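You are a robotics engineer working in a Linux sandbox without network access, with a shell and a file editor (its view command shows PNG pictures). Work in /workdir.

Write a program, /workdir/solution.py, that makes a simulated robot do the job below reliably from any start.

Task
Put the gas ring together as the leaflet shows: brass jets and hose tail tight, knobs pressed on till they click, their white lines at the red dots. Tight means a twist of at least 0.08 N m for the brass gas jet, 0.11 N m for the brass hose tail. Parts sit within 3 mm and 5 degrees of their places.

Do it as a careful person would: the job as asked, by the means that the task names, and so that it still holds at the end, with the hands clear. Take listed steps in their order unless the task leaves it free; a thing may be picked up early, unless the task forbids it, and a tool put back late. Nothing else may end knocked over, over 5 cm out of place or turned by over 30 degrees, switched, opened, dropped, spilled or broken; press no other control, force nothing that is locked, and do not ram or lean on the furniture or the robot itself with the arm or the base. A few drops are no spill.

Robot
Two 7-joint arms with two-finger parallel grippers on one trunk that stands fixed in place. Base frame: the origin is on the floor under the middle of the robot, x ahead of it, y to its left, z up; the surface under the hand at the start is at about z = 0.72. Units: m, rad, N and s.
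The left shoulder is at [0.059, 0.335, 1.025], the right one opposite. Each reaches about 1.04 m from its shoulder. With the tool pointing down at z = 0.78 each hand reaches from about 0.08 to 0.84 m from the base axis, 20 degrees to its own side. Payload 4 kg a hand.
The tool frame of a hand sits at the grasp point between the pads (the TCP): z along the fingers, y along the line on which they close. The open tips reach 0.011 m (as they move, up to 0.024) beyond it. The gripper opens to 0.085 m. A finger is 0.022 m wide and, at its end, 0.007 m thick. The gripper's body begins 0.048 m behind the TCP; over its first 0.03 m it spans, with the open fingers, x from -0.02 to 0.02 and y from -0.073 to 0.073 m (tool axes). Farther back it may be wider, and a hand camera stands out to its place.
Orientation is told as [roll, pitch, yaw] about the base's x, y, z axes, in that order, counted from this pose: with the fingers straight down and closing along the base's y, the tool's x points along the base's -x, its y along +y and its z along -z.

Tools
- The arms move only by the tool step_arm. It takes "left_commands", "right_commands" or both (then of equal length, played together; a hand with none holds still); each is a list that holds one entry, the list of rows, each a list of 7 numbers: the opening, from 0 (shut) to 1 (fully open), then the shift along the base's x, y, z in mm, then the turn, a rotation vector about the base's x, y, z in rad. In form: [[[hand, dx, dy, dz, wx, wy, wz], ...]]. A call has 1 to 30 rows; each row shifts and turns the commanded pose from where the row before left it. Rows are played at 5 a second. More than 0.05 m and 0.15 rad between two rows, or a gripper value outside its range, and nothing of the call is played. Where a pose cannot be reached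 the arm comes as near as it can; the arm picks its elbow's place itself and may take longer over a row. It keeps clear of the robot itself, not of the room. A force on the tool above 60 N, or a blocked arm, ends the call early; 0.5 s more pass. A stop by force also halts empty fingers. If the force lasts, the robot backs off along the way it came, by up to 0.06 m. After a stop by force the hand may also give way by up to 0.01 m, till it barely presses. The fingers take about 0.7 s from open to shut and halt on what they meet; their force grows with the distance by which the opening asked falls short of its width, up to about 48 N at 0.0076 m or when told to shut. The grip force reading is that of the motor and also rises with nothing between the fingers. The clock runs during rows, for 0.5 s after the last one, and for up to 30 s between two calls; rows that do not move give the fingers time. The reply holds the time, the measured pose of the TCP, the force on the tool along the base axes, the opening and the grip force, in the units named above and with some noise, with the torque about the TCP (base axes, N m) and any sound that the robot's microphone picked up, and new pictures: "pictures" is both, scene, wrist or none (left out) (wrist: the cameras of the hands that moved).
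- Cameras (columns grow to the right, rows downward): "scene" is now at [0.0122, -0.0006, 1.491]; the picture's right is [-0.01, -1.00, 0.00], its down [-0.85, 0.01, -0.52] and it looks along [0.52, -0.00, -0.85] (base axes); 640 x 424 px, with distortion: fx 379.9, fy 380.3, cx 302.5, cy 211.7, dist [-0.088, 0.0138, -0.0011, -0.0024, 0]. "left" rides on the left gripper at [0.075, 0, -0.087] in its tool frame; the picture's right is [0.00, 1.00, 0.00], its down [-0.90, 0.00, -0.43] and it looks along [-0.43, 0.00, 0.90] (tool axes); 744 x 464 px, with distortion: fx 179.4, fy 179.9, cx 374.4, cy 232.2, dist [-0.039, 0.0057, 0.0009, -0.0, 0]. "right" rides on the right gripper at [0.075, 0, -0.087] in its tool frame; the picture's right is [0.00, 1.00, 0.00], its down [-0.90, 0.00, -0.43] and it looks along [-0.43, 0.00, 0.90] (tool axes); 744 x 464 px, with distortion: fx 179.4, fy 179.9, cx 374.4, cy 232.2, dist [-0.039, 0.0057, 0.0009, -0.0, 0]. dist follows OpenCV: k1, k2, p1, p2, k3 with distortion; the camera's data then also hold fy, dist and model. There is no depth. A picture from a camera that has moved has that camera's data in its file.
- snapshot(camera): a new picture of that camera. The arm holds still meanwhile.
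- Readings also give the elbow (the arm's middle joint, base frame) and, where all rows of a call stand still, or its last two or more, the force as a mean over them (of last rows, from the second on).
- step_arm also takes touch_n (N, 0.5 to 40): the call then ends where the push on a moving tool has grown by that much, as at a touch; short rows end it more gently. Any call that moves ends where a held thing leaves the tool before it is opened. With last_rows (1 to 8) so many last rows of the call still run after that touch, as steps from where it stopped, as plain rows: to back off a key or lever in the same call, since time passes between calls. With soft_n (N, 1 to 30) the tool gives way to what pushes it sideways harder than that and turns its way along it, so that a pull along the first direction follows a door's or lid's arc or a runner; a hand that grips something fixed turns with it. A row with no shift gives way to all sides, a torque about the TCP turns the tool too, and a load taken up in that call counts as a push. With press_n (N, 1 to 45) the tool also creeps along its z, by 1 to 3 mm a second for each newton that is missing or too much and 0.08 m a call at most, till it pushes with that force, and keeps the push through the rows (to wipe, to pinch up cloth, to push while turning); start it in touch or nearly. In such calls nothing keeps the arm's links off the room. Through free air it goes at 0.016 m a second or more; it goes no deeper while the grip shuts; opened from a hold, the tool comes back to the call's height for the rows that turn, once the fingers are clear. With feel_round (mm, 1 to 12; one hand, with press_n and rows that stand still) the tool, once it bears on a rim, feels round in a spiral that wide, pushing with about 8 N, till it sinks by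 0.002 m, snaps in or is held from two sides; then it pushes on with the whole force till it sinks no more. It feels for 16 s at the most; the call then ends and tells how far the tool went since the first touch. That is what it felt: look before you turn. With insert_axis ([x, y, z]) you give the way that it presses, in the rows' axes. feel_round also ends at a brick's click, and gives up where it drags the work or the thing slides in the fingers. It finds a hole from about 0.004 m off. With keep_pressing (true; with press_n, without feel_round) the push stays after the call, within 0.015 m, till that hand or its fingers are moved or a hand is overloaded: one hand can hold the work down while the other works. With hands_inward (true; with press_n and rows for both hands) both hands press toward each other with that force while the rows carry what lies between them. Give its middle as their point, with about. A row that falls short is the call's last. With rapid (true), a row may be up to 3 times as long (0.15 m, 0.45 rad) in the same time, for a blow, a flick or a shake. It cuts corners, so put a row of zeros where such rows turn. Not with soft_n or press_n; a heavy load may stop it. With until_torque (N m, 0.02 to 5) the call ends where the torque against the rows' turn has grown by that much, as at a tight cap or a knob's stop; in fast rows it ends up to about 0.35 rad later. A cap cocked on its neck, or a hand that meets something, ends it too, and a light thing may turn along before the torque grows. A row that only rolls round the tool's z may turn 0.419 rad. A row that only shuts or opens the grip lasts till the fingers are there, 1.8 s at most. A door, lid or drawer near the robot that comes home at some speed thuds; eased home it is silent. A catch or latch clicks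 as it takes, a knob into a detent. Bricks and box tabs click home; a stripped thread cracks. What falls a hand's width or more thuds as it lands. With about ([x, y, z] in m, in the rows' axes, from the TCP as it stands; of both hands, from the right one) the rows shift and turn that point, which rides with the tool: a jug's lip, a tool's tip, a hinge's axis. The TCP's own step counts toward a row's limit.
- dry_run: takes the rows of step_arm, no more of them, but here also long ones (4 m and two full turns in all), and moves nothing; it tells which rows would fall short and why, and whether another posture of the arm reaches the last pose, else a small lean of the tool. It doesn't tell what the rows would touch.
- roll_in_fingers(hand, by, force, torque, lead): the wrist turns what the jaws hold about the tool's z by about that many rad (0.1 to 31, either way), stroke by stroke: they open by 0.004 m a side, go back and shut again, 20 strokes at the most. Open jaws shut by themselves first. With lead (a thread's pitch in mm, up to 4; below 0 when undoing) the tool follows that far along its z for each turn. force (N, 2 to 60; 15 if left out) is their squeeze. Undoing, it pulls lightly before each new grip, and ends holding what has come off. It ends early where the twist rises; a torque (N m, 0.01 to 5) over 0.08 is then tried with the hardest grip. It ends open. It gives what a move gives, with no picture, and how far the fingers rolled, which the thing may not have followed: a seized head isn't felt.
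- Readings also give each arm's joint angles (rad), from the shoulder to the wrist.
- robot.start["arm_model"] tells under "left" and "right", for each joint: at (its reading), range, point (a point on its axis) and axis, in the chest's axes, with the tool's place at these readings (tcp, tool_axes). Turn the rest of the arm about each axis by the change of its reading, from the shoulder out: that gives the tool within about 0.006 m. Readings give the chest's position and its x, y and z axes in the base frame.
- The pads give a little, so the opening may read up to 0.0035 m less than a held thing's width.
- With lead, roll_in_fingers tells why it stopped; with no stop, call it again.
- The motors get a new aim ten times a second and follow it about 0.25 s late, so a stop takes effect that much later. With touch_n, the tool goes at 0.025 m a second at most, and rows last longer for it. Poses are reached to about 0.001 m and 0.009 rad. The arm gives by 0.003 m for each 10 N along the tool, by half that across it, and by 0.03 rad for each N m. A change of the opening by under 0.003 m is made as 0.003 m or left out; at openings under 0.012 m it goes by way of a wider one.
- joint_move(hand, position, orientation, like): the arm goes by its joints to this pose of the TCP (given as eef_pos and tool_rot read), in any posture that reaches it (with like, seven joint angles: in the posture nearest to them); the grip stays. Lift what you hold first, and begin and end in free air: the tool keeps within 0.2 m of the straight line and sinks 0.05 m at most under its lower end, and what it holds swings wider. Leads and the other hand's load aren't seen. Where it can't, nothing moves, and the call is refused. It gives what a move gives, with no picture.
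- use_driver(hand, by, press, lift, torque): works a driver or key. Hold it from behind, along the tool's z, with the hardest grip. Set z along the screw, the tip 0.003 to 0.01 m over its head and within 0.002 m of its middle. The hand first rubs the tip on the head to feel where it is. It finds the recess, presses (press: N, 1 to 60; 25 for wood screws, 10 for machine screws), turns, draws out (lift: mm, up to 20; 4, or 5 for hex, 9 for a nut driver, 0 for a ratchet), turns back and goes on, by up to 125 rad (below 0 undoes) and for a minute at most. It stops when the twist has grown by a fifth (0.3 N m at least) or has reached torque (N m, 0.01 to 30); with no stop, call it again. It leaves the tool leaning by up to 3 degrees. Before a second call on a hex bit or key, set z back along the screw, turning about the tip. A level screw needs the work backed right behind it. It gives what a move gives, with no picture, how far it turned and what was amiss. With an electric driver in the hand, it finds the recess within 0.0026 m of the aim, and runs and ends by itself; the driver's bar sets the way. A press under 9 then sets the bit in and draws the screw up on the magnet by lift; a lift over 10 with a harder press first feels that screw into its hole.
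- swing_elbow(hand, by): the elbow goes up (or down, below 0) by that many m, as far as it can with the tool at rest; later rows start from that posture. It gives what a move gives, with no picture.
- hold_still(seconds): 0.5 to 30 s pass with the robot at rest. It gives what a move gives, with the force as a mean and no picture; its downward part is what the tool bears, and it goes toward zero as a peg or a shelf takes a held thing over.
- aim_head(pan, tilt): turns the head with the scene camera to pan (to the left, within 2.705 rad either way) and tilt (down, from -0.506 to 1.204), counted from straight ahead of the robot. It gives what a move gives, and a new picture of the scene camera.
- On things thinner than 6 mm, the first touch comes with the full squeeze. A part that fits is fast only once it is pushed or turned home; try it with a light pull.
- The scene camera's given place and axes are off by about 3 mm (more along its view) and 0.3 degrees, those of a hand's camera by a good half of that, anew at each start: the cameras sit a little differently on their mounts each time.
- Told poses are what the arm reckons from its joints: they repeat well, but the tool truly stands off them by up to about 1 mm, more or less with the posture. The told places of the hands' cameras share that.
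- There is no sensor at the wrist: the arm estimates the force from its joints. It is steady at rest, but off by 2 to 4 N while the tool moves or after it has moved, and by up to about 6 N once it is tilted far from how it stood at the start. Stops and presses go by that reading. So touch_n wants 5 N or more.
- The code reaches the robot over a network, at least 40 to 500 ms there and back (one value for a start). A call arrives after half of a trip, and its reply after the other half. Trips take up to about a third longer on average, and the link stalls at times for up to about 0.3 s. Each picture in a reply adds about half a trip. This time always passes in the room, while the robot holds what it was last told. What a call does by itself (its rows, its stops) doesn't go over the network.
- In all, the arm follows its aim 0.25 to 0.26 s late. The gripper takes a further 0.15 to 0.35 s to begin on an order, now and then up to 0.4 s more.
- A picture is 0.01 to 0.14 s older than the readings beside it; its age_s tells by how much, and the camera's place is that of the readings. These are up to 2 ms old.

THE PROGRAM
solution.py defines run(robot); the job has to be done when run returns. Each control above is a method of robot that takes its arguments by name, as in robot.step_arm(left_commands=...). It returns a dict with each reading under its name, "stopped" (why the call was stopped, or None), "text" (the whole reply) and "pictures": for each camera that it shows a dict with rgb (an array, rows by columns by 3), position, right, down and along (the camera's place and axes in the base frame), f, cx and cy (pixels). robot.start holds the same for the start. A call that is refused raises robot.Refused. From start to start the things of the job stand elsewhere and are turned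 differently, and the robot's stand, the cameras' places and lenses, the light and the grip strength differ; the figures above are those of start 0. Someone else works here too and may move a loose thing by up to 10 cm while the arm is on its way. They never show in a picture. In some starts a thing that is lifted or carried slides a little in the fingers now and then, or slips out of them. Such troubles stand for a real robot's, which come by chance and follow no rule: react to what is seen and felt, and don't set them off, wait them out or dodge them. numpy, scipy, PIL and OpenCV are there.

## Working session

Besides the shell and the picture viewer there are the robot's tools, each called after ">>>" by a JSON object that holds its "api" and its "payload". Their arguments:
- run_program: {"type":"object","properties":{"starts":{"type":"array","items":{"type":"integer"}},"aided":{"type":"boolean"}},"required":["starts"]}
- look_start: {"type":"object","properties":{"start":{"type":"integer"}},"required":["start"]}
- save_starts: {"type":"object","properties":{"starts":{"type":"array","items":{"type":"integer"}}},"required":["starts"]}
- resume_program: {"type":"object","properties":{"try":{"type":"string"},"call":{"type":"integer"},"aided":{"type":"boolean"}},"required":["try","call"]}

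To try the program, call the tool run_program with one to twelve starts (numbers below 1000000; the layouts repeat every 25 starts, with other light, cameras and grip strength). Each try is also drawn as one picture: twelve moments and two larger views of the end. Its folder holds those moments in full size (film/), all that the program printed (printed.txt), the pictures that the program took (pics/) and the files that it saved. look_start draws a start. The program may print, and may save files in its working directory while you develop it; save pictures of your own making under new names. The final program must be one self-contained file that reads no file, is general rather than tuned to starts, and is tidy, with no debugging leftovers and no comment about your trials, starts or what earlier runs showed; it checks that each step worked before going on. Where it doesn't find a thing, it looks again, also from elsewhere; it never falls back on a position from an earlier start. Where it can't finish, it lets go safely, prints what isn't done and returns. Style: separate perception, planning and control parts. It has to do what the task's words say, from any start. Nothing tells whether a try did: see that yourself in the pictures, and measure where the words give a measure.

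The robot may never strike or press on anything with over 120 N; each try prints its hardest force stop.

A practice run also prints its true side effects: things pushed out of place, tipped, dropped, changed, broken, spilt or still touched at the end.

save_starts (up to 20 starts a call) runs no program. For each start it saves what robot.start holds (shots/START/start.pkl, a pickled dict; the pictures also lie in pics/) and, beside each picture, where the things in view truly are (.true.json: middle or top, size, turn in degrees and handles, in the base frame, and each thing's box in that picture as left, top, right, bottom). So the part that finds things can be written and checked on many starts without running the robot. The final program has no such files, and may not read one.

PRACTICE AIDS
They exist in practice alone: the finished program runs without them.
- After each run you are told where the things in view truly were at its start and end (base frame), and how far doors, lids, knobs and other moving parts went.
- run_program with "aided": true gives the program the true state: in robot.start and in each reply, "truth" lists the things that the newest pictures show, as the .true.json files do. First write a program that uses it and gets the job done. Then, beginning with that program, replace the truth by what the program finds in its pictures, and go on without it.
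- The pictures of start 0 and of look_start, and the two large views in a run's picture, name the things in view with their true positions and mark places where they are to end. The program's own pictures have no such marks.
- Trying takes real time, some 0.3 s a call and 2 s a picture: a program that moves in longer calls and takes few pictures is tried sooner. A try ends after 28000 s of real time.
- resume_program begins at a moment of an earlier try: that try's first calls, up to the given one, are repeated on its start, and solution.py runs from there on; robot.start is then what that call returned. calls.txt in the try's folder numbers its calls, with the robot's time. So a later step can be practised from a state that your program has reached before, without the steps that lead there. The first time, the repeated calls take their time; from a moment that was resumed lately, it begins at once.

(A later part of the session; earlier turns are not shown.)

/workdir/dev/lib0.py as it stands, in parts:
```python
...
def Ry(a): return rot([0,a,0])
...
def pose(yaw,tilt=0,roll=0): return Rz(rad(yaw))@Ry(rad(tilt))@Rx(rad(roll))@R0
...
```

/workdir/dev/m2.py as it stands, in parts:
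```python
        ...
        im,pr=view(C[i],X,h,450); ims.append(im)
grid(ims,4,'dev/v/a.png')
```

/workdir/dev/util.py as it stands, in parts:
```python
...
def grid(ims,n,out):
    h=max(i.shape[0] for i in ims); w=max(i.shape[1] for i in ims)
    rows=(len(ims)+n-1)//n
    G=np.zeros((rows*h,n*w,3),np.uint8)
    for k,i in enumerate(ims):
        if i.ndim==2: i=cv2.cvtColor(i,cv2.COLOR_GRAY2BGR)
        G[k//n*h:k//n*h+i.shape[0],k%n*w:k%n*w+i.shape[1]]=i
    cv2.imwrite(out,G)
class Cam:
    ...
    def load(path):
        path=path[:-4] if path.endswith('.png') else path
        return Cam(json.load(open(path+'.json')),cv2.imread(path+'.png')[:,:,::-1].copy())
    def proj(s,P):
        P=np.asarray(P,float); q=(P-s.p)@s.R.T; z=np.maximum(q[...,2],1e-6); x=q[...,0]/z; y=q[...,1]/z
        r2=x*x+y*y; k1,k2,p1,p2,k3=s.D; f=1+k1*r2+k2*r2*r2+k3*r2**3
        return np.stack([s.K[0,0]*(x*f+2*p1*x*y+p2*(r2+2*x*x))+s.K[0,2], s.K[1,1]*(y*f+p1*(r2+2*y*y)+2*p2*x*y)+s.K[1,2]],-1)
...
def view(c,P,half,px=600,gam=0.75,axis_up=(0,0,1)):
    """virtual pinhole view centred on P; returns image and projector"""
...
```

```bash
cd /workdir
cat > dev/m3.py <<'E'
import sys; sys.path.insert(0,'dev')
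from util import *
P='runs/008_start2/pics/'
C=[(int(os.path.basename(f)[:3]),Cam.load(f)) for f in sorted(glob.glob(P+'*_left.png'))]
def best(X,n):
    out=[]
    for i,c in C:
        u,v=c.proj(X); d=np.linalg.norm(X-c.p)
        if 20<u<724 and 15<v<(250 if abs(u-372)>55 else 320) and d<0.2: out.append((np.degrees(np.arccos((c.p[2]-X[2])/d)),d,i,c))
    out.sort(key=lambda t:t[0]); return out
ims=[]
for X,h in (([.576,.289,.737],.038),([.791,.281,.749],.032),([.543,.043,.748],.024),([.675,.283,.736],.032)):
    X=np.array(X); b=best(X,4); print([(round(a),round(d,2),i) for a,d,i,c in b])
    for k in np.linspace(0,len(b)-1,4).round().astype(int):
        im,pr=view(b[k][3],X,h,450,gam=0.6); cv2.putText(im,f'{b[k][2]} {b[k][0]:.0f}',(5,20),0,0.6,(255,255,255)); ims.append(im)
grid(ims,4,'dev/v/a.png')
E
python3 dev/m3.py
```

```text
[(9, np.float64(0.13), 187), (11, np.float64(0.13), 176), (19, np.float64(0.16), 226), (30, np.float64(0.15), 182), (30, np.float64(0.15), 168), (33, np.float64(0.15), 174), (48, np.float64(0.19), 163)]
[(36, np.float64(0.18), 228), (38, np.float64(0.18), 234), (50, np.float64(0.18), 189)]
[(10, np.float64(0.14), 202), (20, np.float64(0.19), 243), (28, np.float64(0.16), 208), (29, np.float64(0.2), 239), (31, np.float64(0.16), 200)]
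[(6, np.float64(0.16), 228), (10, np.float64(0.13), 189), (14, np.float64(0.2), 217), (17, np.float64(0.16), 226), (22, np.float64(0.2), 221), (29, np.float64(0.18), 234), (30, np.float64(0.15), 195), (33, np.float64(0.15), 187), (43, np.float64(0.18), 182), (43, np.float64(0.18), 176)]
```

View /workdir/dev/v/a.png

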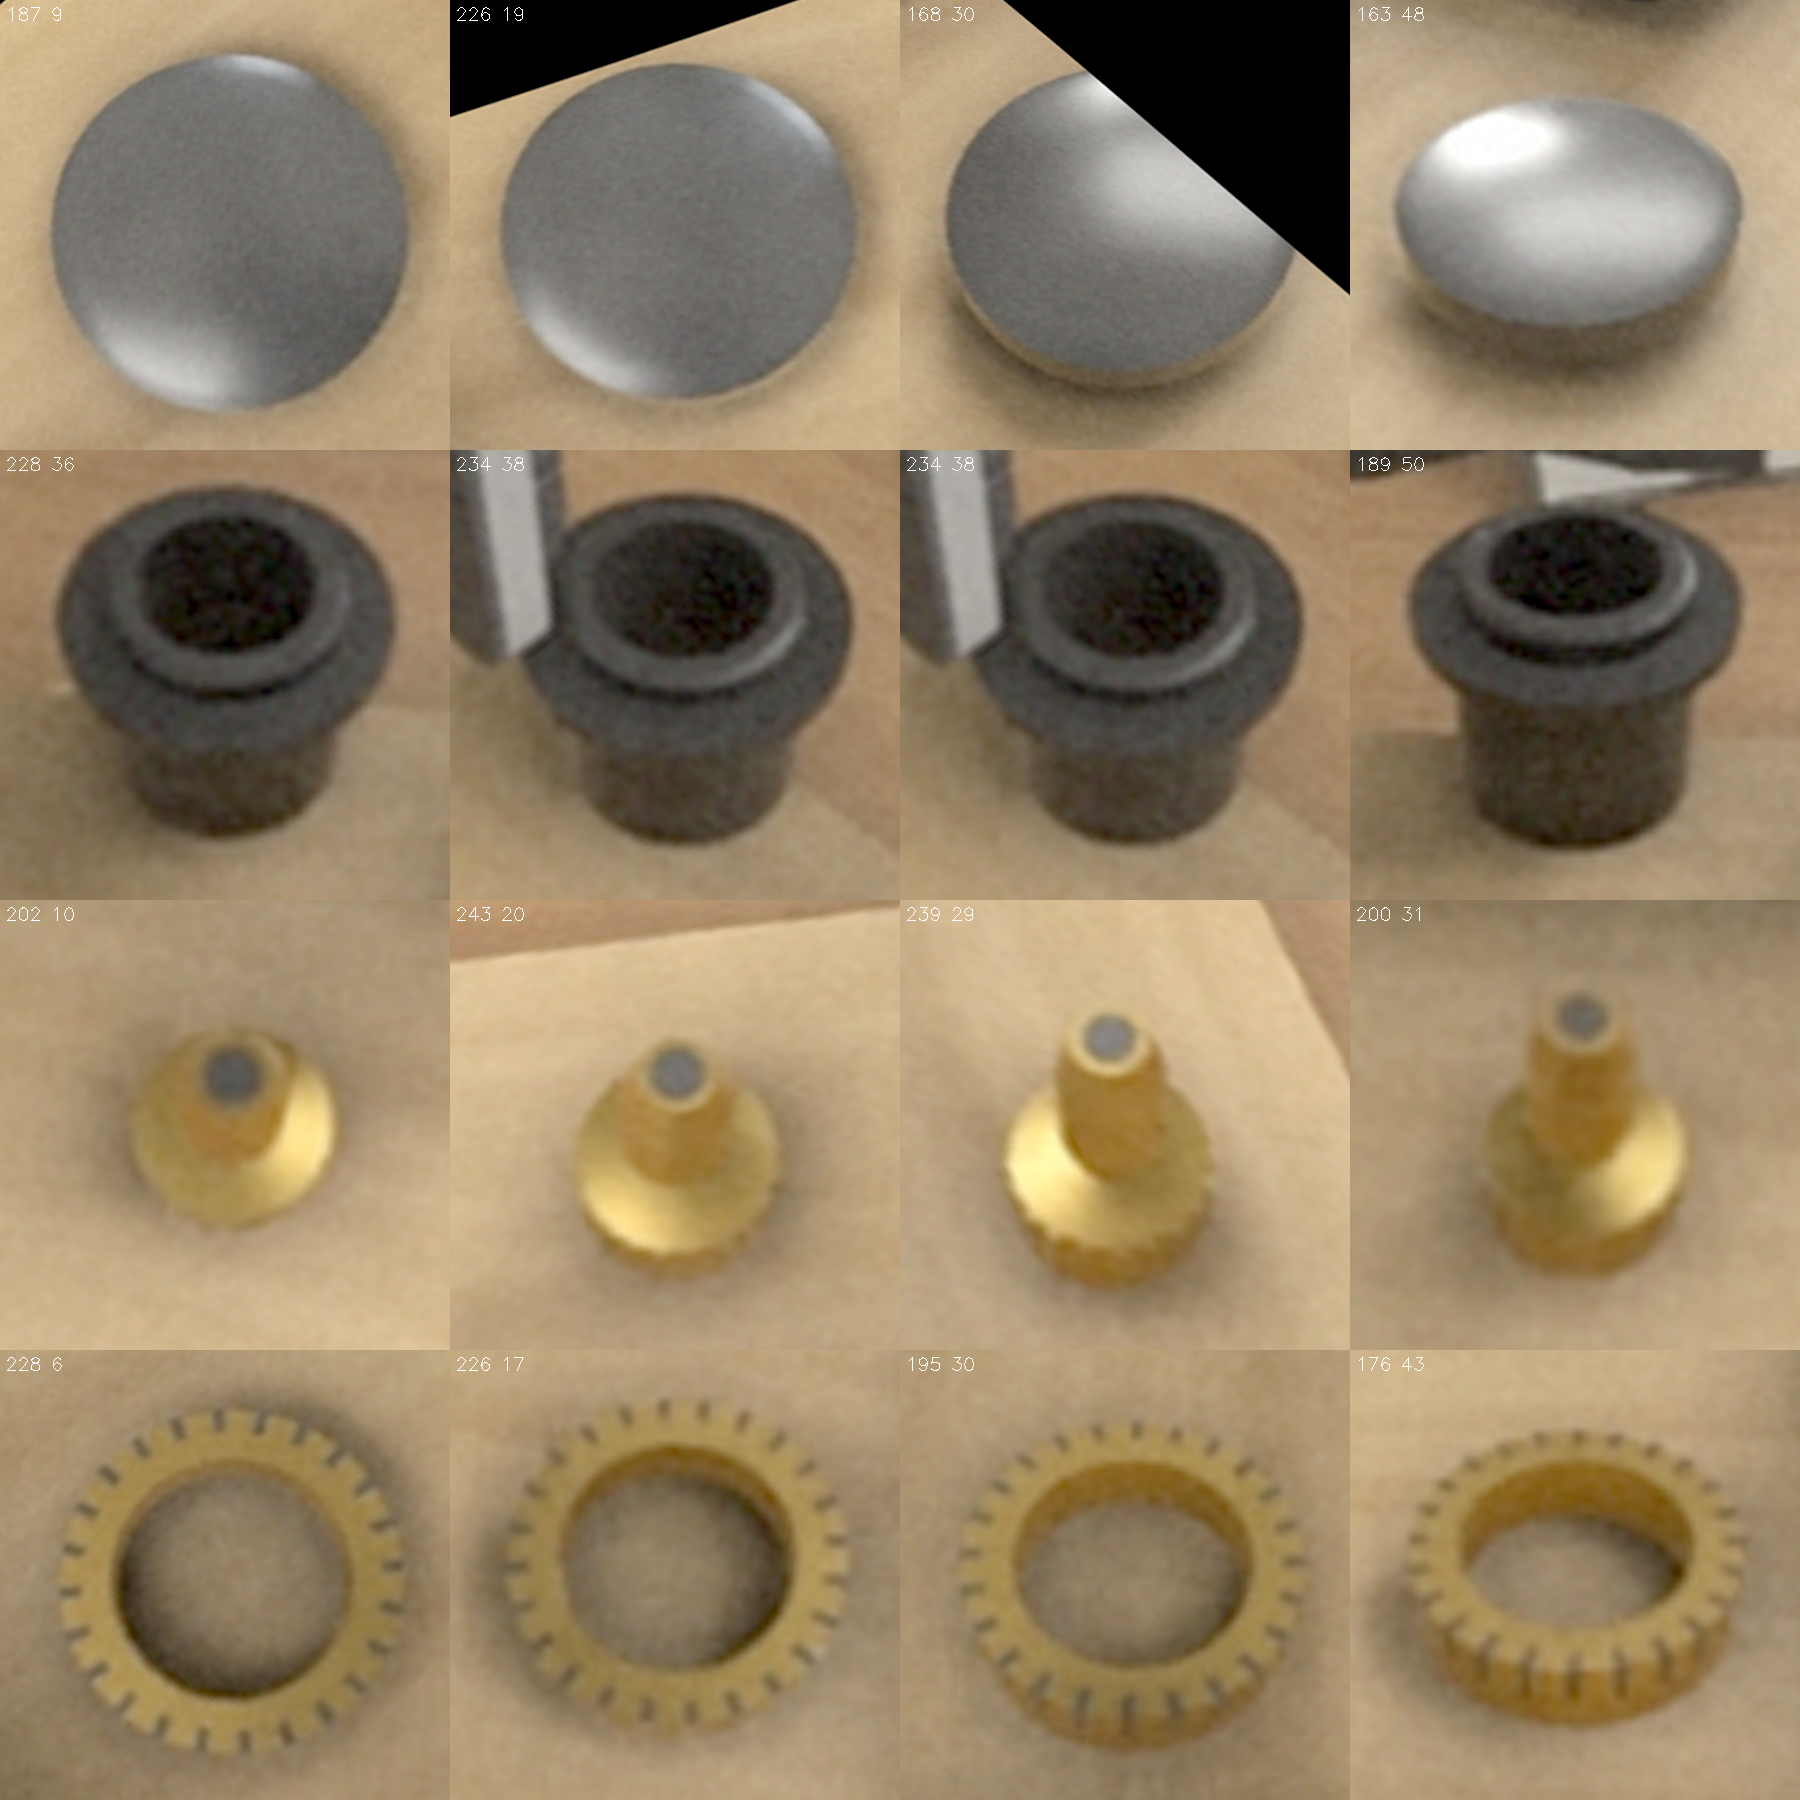

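```bash
cd /workdir; cat > dev/m4.py <<'E'
import sys; sys.path.insert(0,'dev')
from util import *
from scipy.spatial.transform import Rotation as Rot
Y0={4:-.057,23:-.057,24:-.057,14:-.007,7:.093,10:.093,13:.093,12:.143,18:.143}
ims=[]
for s in (0,2,4,7,8,12,14,15,23):
    c=Cam.load(f'shots/{s}/pics/000_scene'); y0=Y0.get(s,.043)
    X,Y=np.meshgrid(np.arange(1.25,0.15,-0.0025),np.arange(0.8,-0.8,-0.0025)+y0,indexing='ij')
    uv=c.proj(np.stack([X,Y,0*X+0.725],-1)).astype(np.float32)
    im=cv2.remap(c.rgb,uv[...,0],uv[...,1],cv2.INTER_CUBIC)[:,:,::-1].copy()
    for x in np.arange(0.2,1.25,0.1):
        for y in np.arange(-0.7,0.8,0.1): cv2.circle(im,(int((0.8-y)/.0025),int((1.25-x)/.0025)),1,(0,255,0) if abs(y)>0.01 and abs(x-0.5)>0.01 else (0,0,255),-1)
    ims.append(im)
grid(ims,3,'dev/v/a.png')
for s in range(0,28,4):
    d=pickle.load(open(f'shots/{s}/start.pkl','rb'))
    for h in ('left','right'):
        R=Rot.from_euler('xyz',d[h+'_tool_rot']).as_matrix()@np.diag([-1,1,-1]); p=d['pictures'][h]
        print(s,h,(R.T@(p['position']-d[h+'_eef_pos'])).round(4),(R.T@p['along']).round(3),p['f'],p['cx'],p['cy'],p['dist'][:2],end=' | ')
    print()
E
python3 dev/m4.py
```

```text
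0 left [ 0.0751  0.0011 -0.0872] [-0.431  0.     0.902] 179.4 374.4 232.2 [-0.039   0.0057] | 0 right [ 0.0751 -0.0005 -0.0884] [-0.431 -0.001  0.902] 179.4 374.4 232.2 [-0.039   0.0057] | 
4 left [ 0.0742  0.0006 -0.0872] [-0.432 -0.001  0.902] 179.4 374.4 232.2 [-0.039   0.0057] | 4 right [ 0.0753  0.0001 -0.0878] [-0.431 -0.     0.903] 179.4 374.4 232.2 [-0.039   0.0057] | 
8 left [ 0.0756 -0.001  -0.0873] [-0.431  0.     0.902] 179.4 374.4 232.2 [-0.039   0.0057] | 8 right [ 0.0751  0.     -0.0885] [-0.431  0.     0.903] 179.4 374.4 232.2 [-0.039   0.0057] | 
12 left [ 0.0739 -0.     -0.0872] [-0.431  0.001  0.902] 179.4 374.4 232.2 [-0.039   0.0057] | 12 right [ 0.0757  0.0004 -0.0883] [-0.43   0.     0.903] 179.4 374.4 232.2 [-0.039   0.0057] | 
16 left [ 0.0761  0.0005 -0.0873] [-0.428  0.001  0.904] 179.4 374.4 232.2 [-0.039   0.0057] | 16 right [ 0.0751 -0.0002 -0.088 ] [-0.429  0.002  0.903] 179.4 374.4 232.2 [-0.039   0.0057] | 
20 left [ 0.074   0.0001 -0.0874] [-0.431  0.     0.902] 179.4 374.4 232.2 [-0.039   0.0057] | 20 right [ 0.0757  0.0003 -0.0881] [-0.431  0.001  0.902] 179.4 374.4 232.2 [-0.039   0.0057] | 
24 left [ 0.0739 -0.0008 -0.0873] [-0.429  0.002  0.903] 179.4 374.4 232.2 [-0.039   0.0057] | 24 right [ 0.0751  0.0005 -0.0885] [-0.429  0.002  0.903] 179.4 374.4 232.2 [-0.039   0.0057] | 
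```

View /workdir/dev/v/a.png

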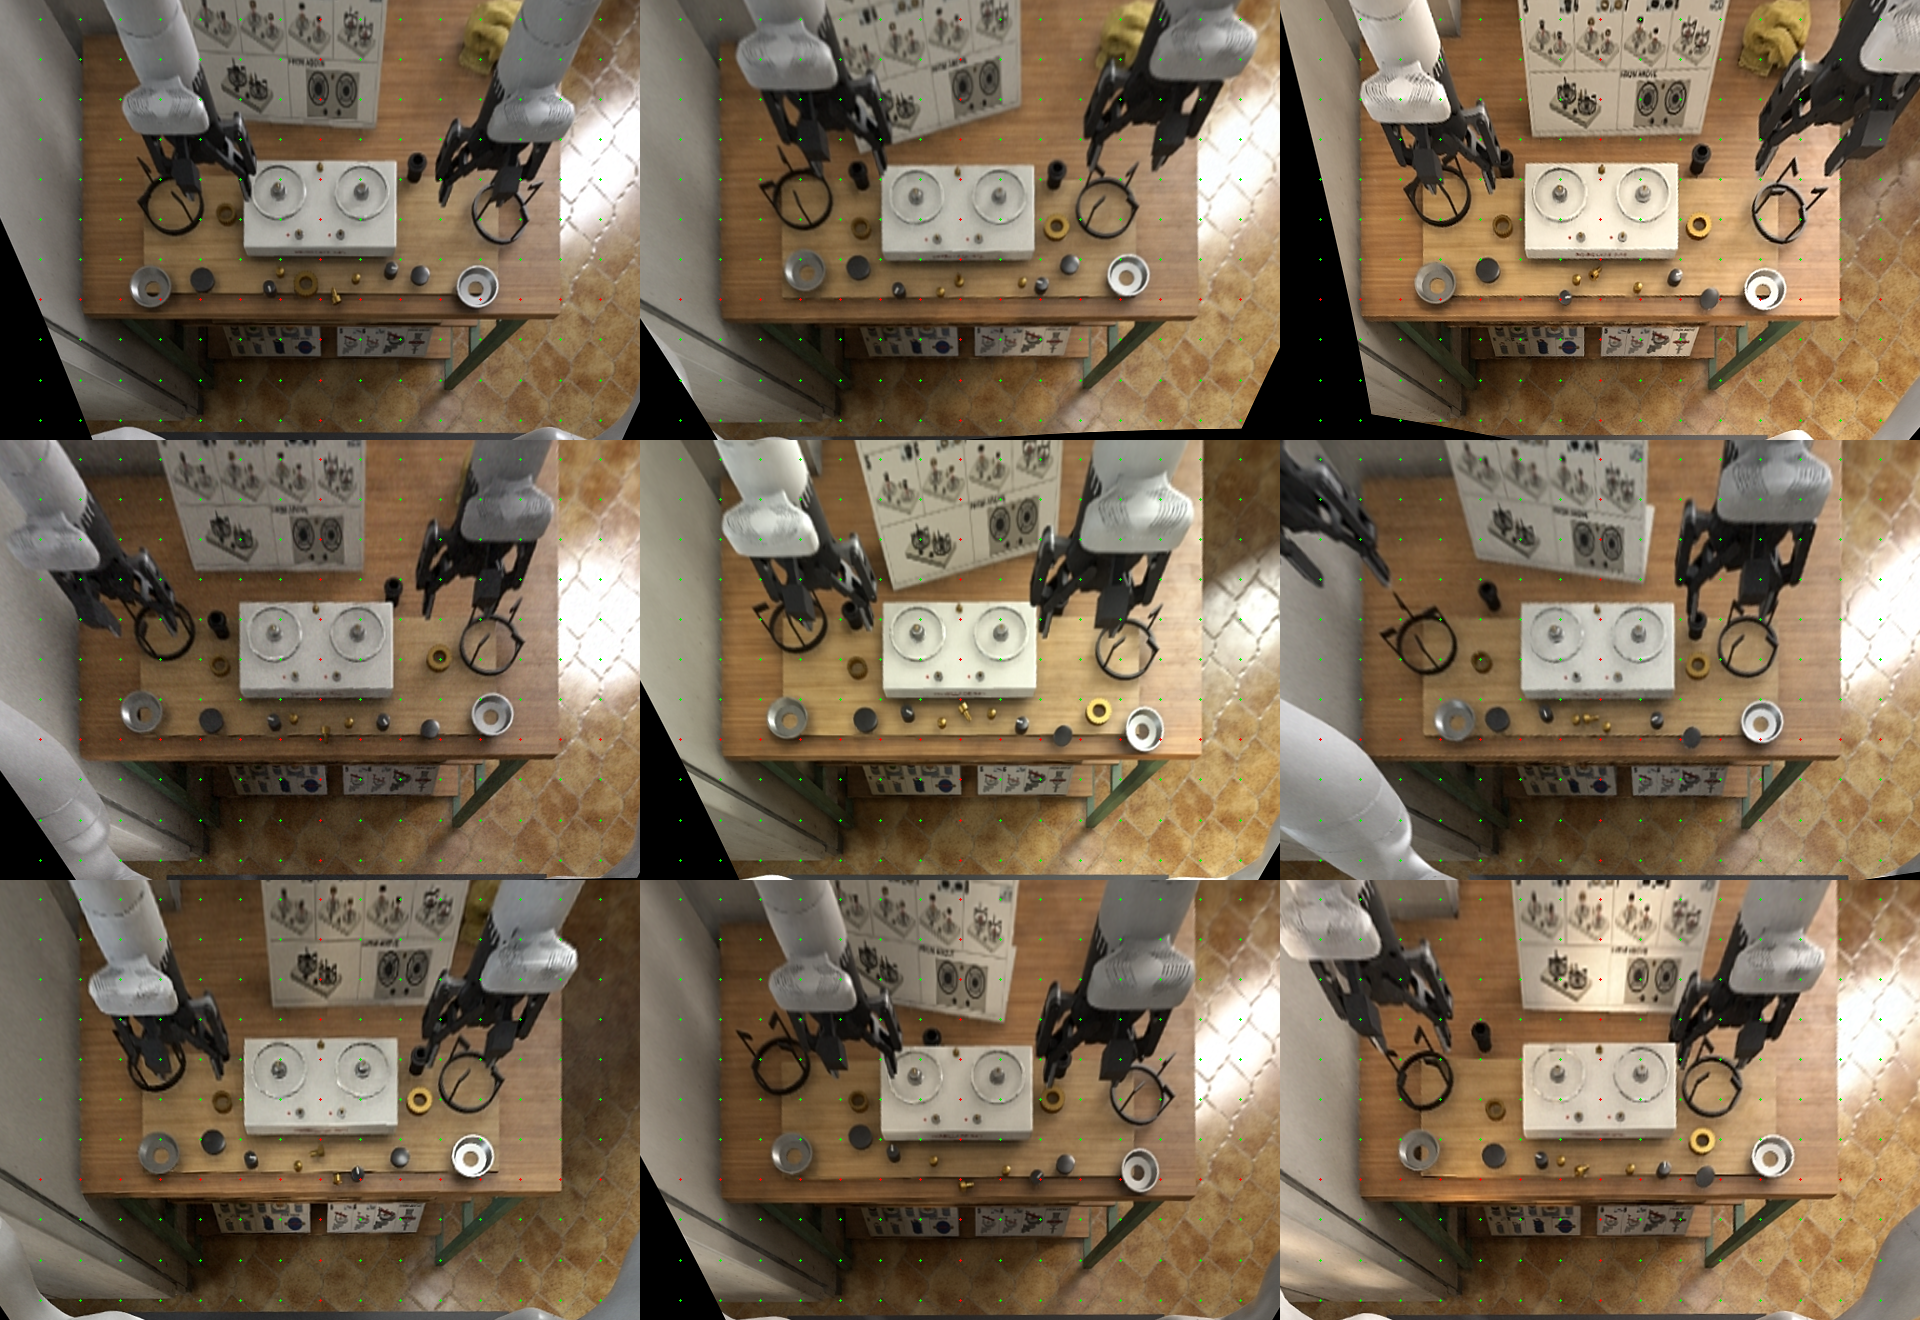

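```bash
cd /workdir && ls -la && ls dev runs shots && cat dev/lib0.py
```

```text
total 40
drwxr-xr-x  7 agent agent 4096 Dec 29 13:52 .
drwxr-xr-x 22 root  root  4096 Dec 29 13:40 ..
drwxr-xr-x  3 agent agent 4096 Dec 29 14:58 dev
drwxr-xr-x  2 agent agent 4096 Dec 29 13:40 pics
drwxr-xr-x  9 agent agent 4096 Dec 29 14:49 runs
drwxr-xr-x 30 agent agent 4096 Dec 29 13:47 shots
-rw-r--r--  1 agent agent 7790 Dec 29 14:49 solution.py
drwxr-xr-x  3 agent agent 4096 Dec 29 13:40 start0
dev:
kin.py
lib0.py
m1.py
m2.py
m3.py
m4.py
tab.py
util.py
v

runs:
002_start1
004_start1
005_start2
006_start2
007_start2
008_start2
009_start2

shots:
0
1
10
11
12
13
14
15
16
17
18
19
2
20
21
22
23
24
25
26
27
3
4
5
6
7
8
9
import numpy as np, pickle, json
from scipy.spatial.transform import Rotation as Rot
R0=np.diag([-1.,1,-1]); rad=np.radians
def rot(v): return Rot.from_rotvec(v).as_matrix()
def Rz(a): return rot([0,0,a])
def Ry(a): return rot([0,a,0])
def Rx(a): return rot([a,0,0])
def tip(w): return .011+np.sqrt(.0575**2-(.037-(.085-w)/2)**2)-.044
def unit(v): return v/np.linalg.norm(v)
def wrist(h,p,R,swivel=0.6):
    sg=1 if h=='left' else -1
    S=np.array([.06,.33*sg,1.025]); z=R[:,2]; W=np.array(p)-.3095*z; d=np.linalg.norm(W-S); u=(W-S)/d
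    a=min((.4208**2-.3143**2+d*d)/(2*d),.4208); r=np.sqrt(.4208**2-a*a)
    up=unit(np.array([0,0,1.])-u*u[2]); out=sg*np.cross(up,u)
    f=unit(W-(S+a*u+r*(np.cos(swivel)*up+np.sin(swivel)*out)))
    n=unit(np.cross(f,z)); y=-R[:,1]
    return d,np.arccos(f@z),np.arctan2(np.cross(n,y)@z,n@y)
def pose(yaw,tilt=0,roll=0): return Rz(rad(yaw))@Ry(rad(tilt))@Rx(rad(roll))@R0
class Arm:
    def __init__(s,robot,h):
        s.r=robot; s.h=h; s.take(robot.start); s.open=float(np.clip(robot.start[h+'_opening']/.085,0,1)) if robot.start[h+'_finger_force']<5 else 0; s.rebase()
    def rebase(s): s.cp=s.p.copy(); s.cR=s.R.copy()
    def take(s,d):
        s.d=d; s.p=np.array(d[s.h+'_eef_pos']); s.R=Rot.from_euler('xyz',d[s.h+'_tool_rot']).as_matrix()@R0
    def rows(s,rows,**kw):
        d=s.r.step_arm(**{s.h+'_commands':[[[float(x) for x in r] for r in rows]]},**kw); s.take(d)
        for r in rows: s.cp=s.cp+np.array(r[1:4])/1000; s.cR=rot(r[4:])@s.cR
        if d['stopped'] or 'out of reach' in d['text'] or 'press_n' in kw or 'about' in kw: s.rebase()
        return d
    def go(s,p=None,R=None,o=None,step=0.04,turn=0.14,fix=True,**kw):
        if o is not None: s.open=o
        R=s.cR if R is None else R; p=s.cp if p is None else p
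        dp=np.array(p)-s.cp; ax=np.cross(s.cR[:,2],R[:,2]); sw=ax/max(np.linalg.norm(ax),1e-9)*np.arctan2(np.linalg.norm(ax),s.cR[:,2]@R[:,2])
        M=(rot(sw)@s.cR).T@R; ph=np.arctan2(M[1,0],M[0,0]); want=wrist(s.h,p,R)[2]-s.d[s.h+'_joint angles'][6]*(1 if s.h=='left' else -1)
        ph+=2*np.pi*np.round((want-ph)/2/np.pi)
        n=max(1,int(np.ceil(max(np.linalg.norm(dp)/step,np.hypot(np.linalg.norm(sw),ph)/turn))))
        Rs=[rot(sw*k/n)@s.cR@Rz(ph*k/n) for k in range(n+1)]
        rows=[[s.open,*(dp*1000/n),*Rot.from_matrix(Rs[k+1]@Rs[k].T).as_rotvec()] for k in range(n)]
        while rows:
            d=s.rows(rows[:30],**kw); rows=rows[30:]
            if d['stopped'] or 'out of reach' in d['text']: break
        e=(s.p-p)*1000; er=Rot.from_matrix(s.R@R.T).as_rotvec()
        if fix and not d['stopped'] and 1.0<np.linalg.norm(e)<8:
            s.cp=s.p.copy(); return s.go(p,R,fix=False)
        if np.abs(e).max()>1.5 or np.abs(er).max()>0.015 or d['stopped']: s.show(f'go err {e.round(1)} {er.round(3)}')
        if np.abs(e).max()>15 and not kw and step>0.005: raise RuntimeError('lost')
        return d
    def up(s,dz,**kw): return s.go(s.cp+[0,0,dz],**kw)
    def snap(s,name=None,near=None):
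        d=s.r.snapshot(camera=s.h)
        if name:
            l=[t for t in d['truth'] if name in t['name']]; near=s.p if near is None else near
            if l:
                t=min(l,key=lambda t:np.linalg.norm(np.array(t['centre'])-near)); print('   ',t['name'],t['centre'],'yaw',t['yaw'],'tilt',t['tilt'],t['foot_top_z']); return t
            print('    not seen',name)
    def show(s,tag,d=None):
        d=d or s.d; h=s.h
        extra=[l[:130] for l in d['text'].split('\n') if not any(l.startswith(k) for k in ('clock','left_','right_','chest','head','left joints allow','right joints allow','stops so'))]
        print(tag,'t',d.get('clock'),'p',d[h+'_eef_pos'],'r',d[h+'_tool_rot'],'F',d[h+'_contact_force'],'T',d[h+'_torque'],'o',d[h+'_opening'],d[h+'_finger_force'],'J4/7',d[h+'_joint angles'][3],d[h+'_joint angles'][6],extra or '')
    def grip(s,w):
        s.open=float(np.clip(w/0.085,0,1)); d=s.rows([[s.open,0,0,0,0,0,0]])
        if d[s.h+'_finger_force']>3: print('   grip',d[s.h+'_opening'],d[s.h+'_finger_force'])
        return d
    def call(s,name,**kw):
        d=getattr(s.r,name)(**kw); s.take(d); s.show(name)
        if name!='hold_still': s.rebase()
        return d
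    def pick(s,name,c,ztip,w,R=R0,sq=0.02,zs=0.86):
        s.go([c[0],c[1],zs],R,o=min(1,(w+0.016)/.085)); t=s.snap(name,c); c=t['centre']
        s.go([c[0],c[1],zs],R); s.go([c[0],c[1],ztip+tip(w)],R,step=0.02); s.grip(max(0,w-sq)); s.snap(name); s.go([c[0],c[1],zs],R); return s.snap(name)
    def snd(s): return [l for l in s.d['text'].split('\n') if not any(l.startswith(k) for k in ('clock','left_','right_','chest','head','left joints allow','right joints allow','stops so'))] or ''
```

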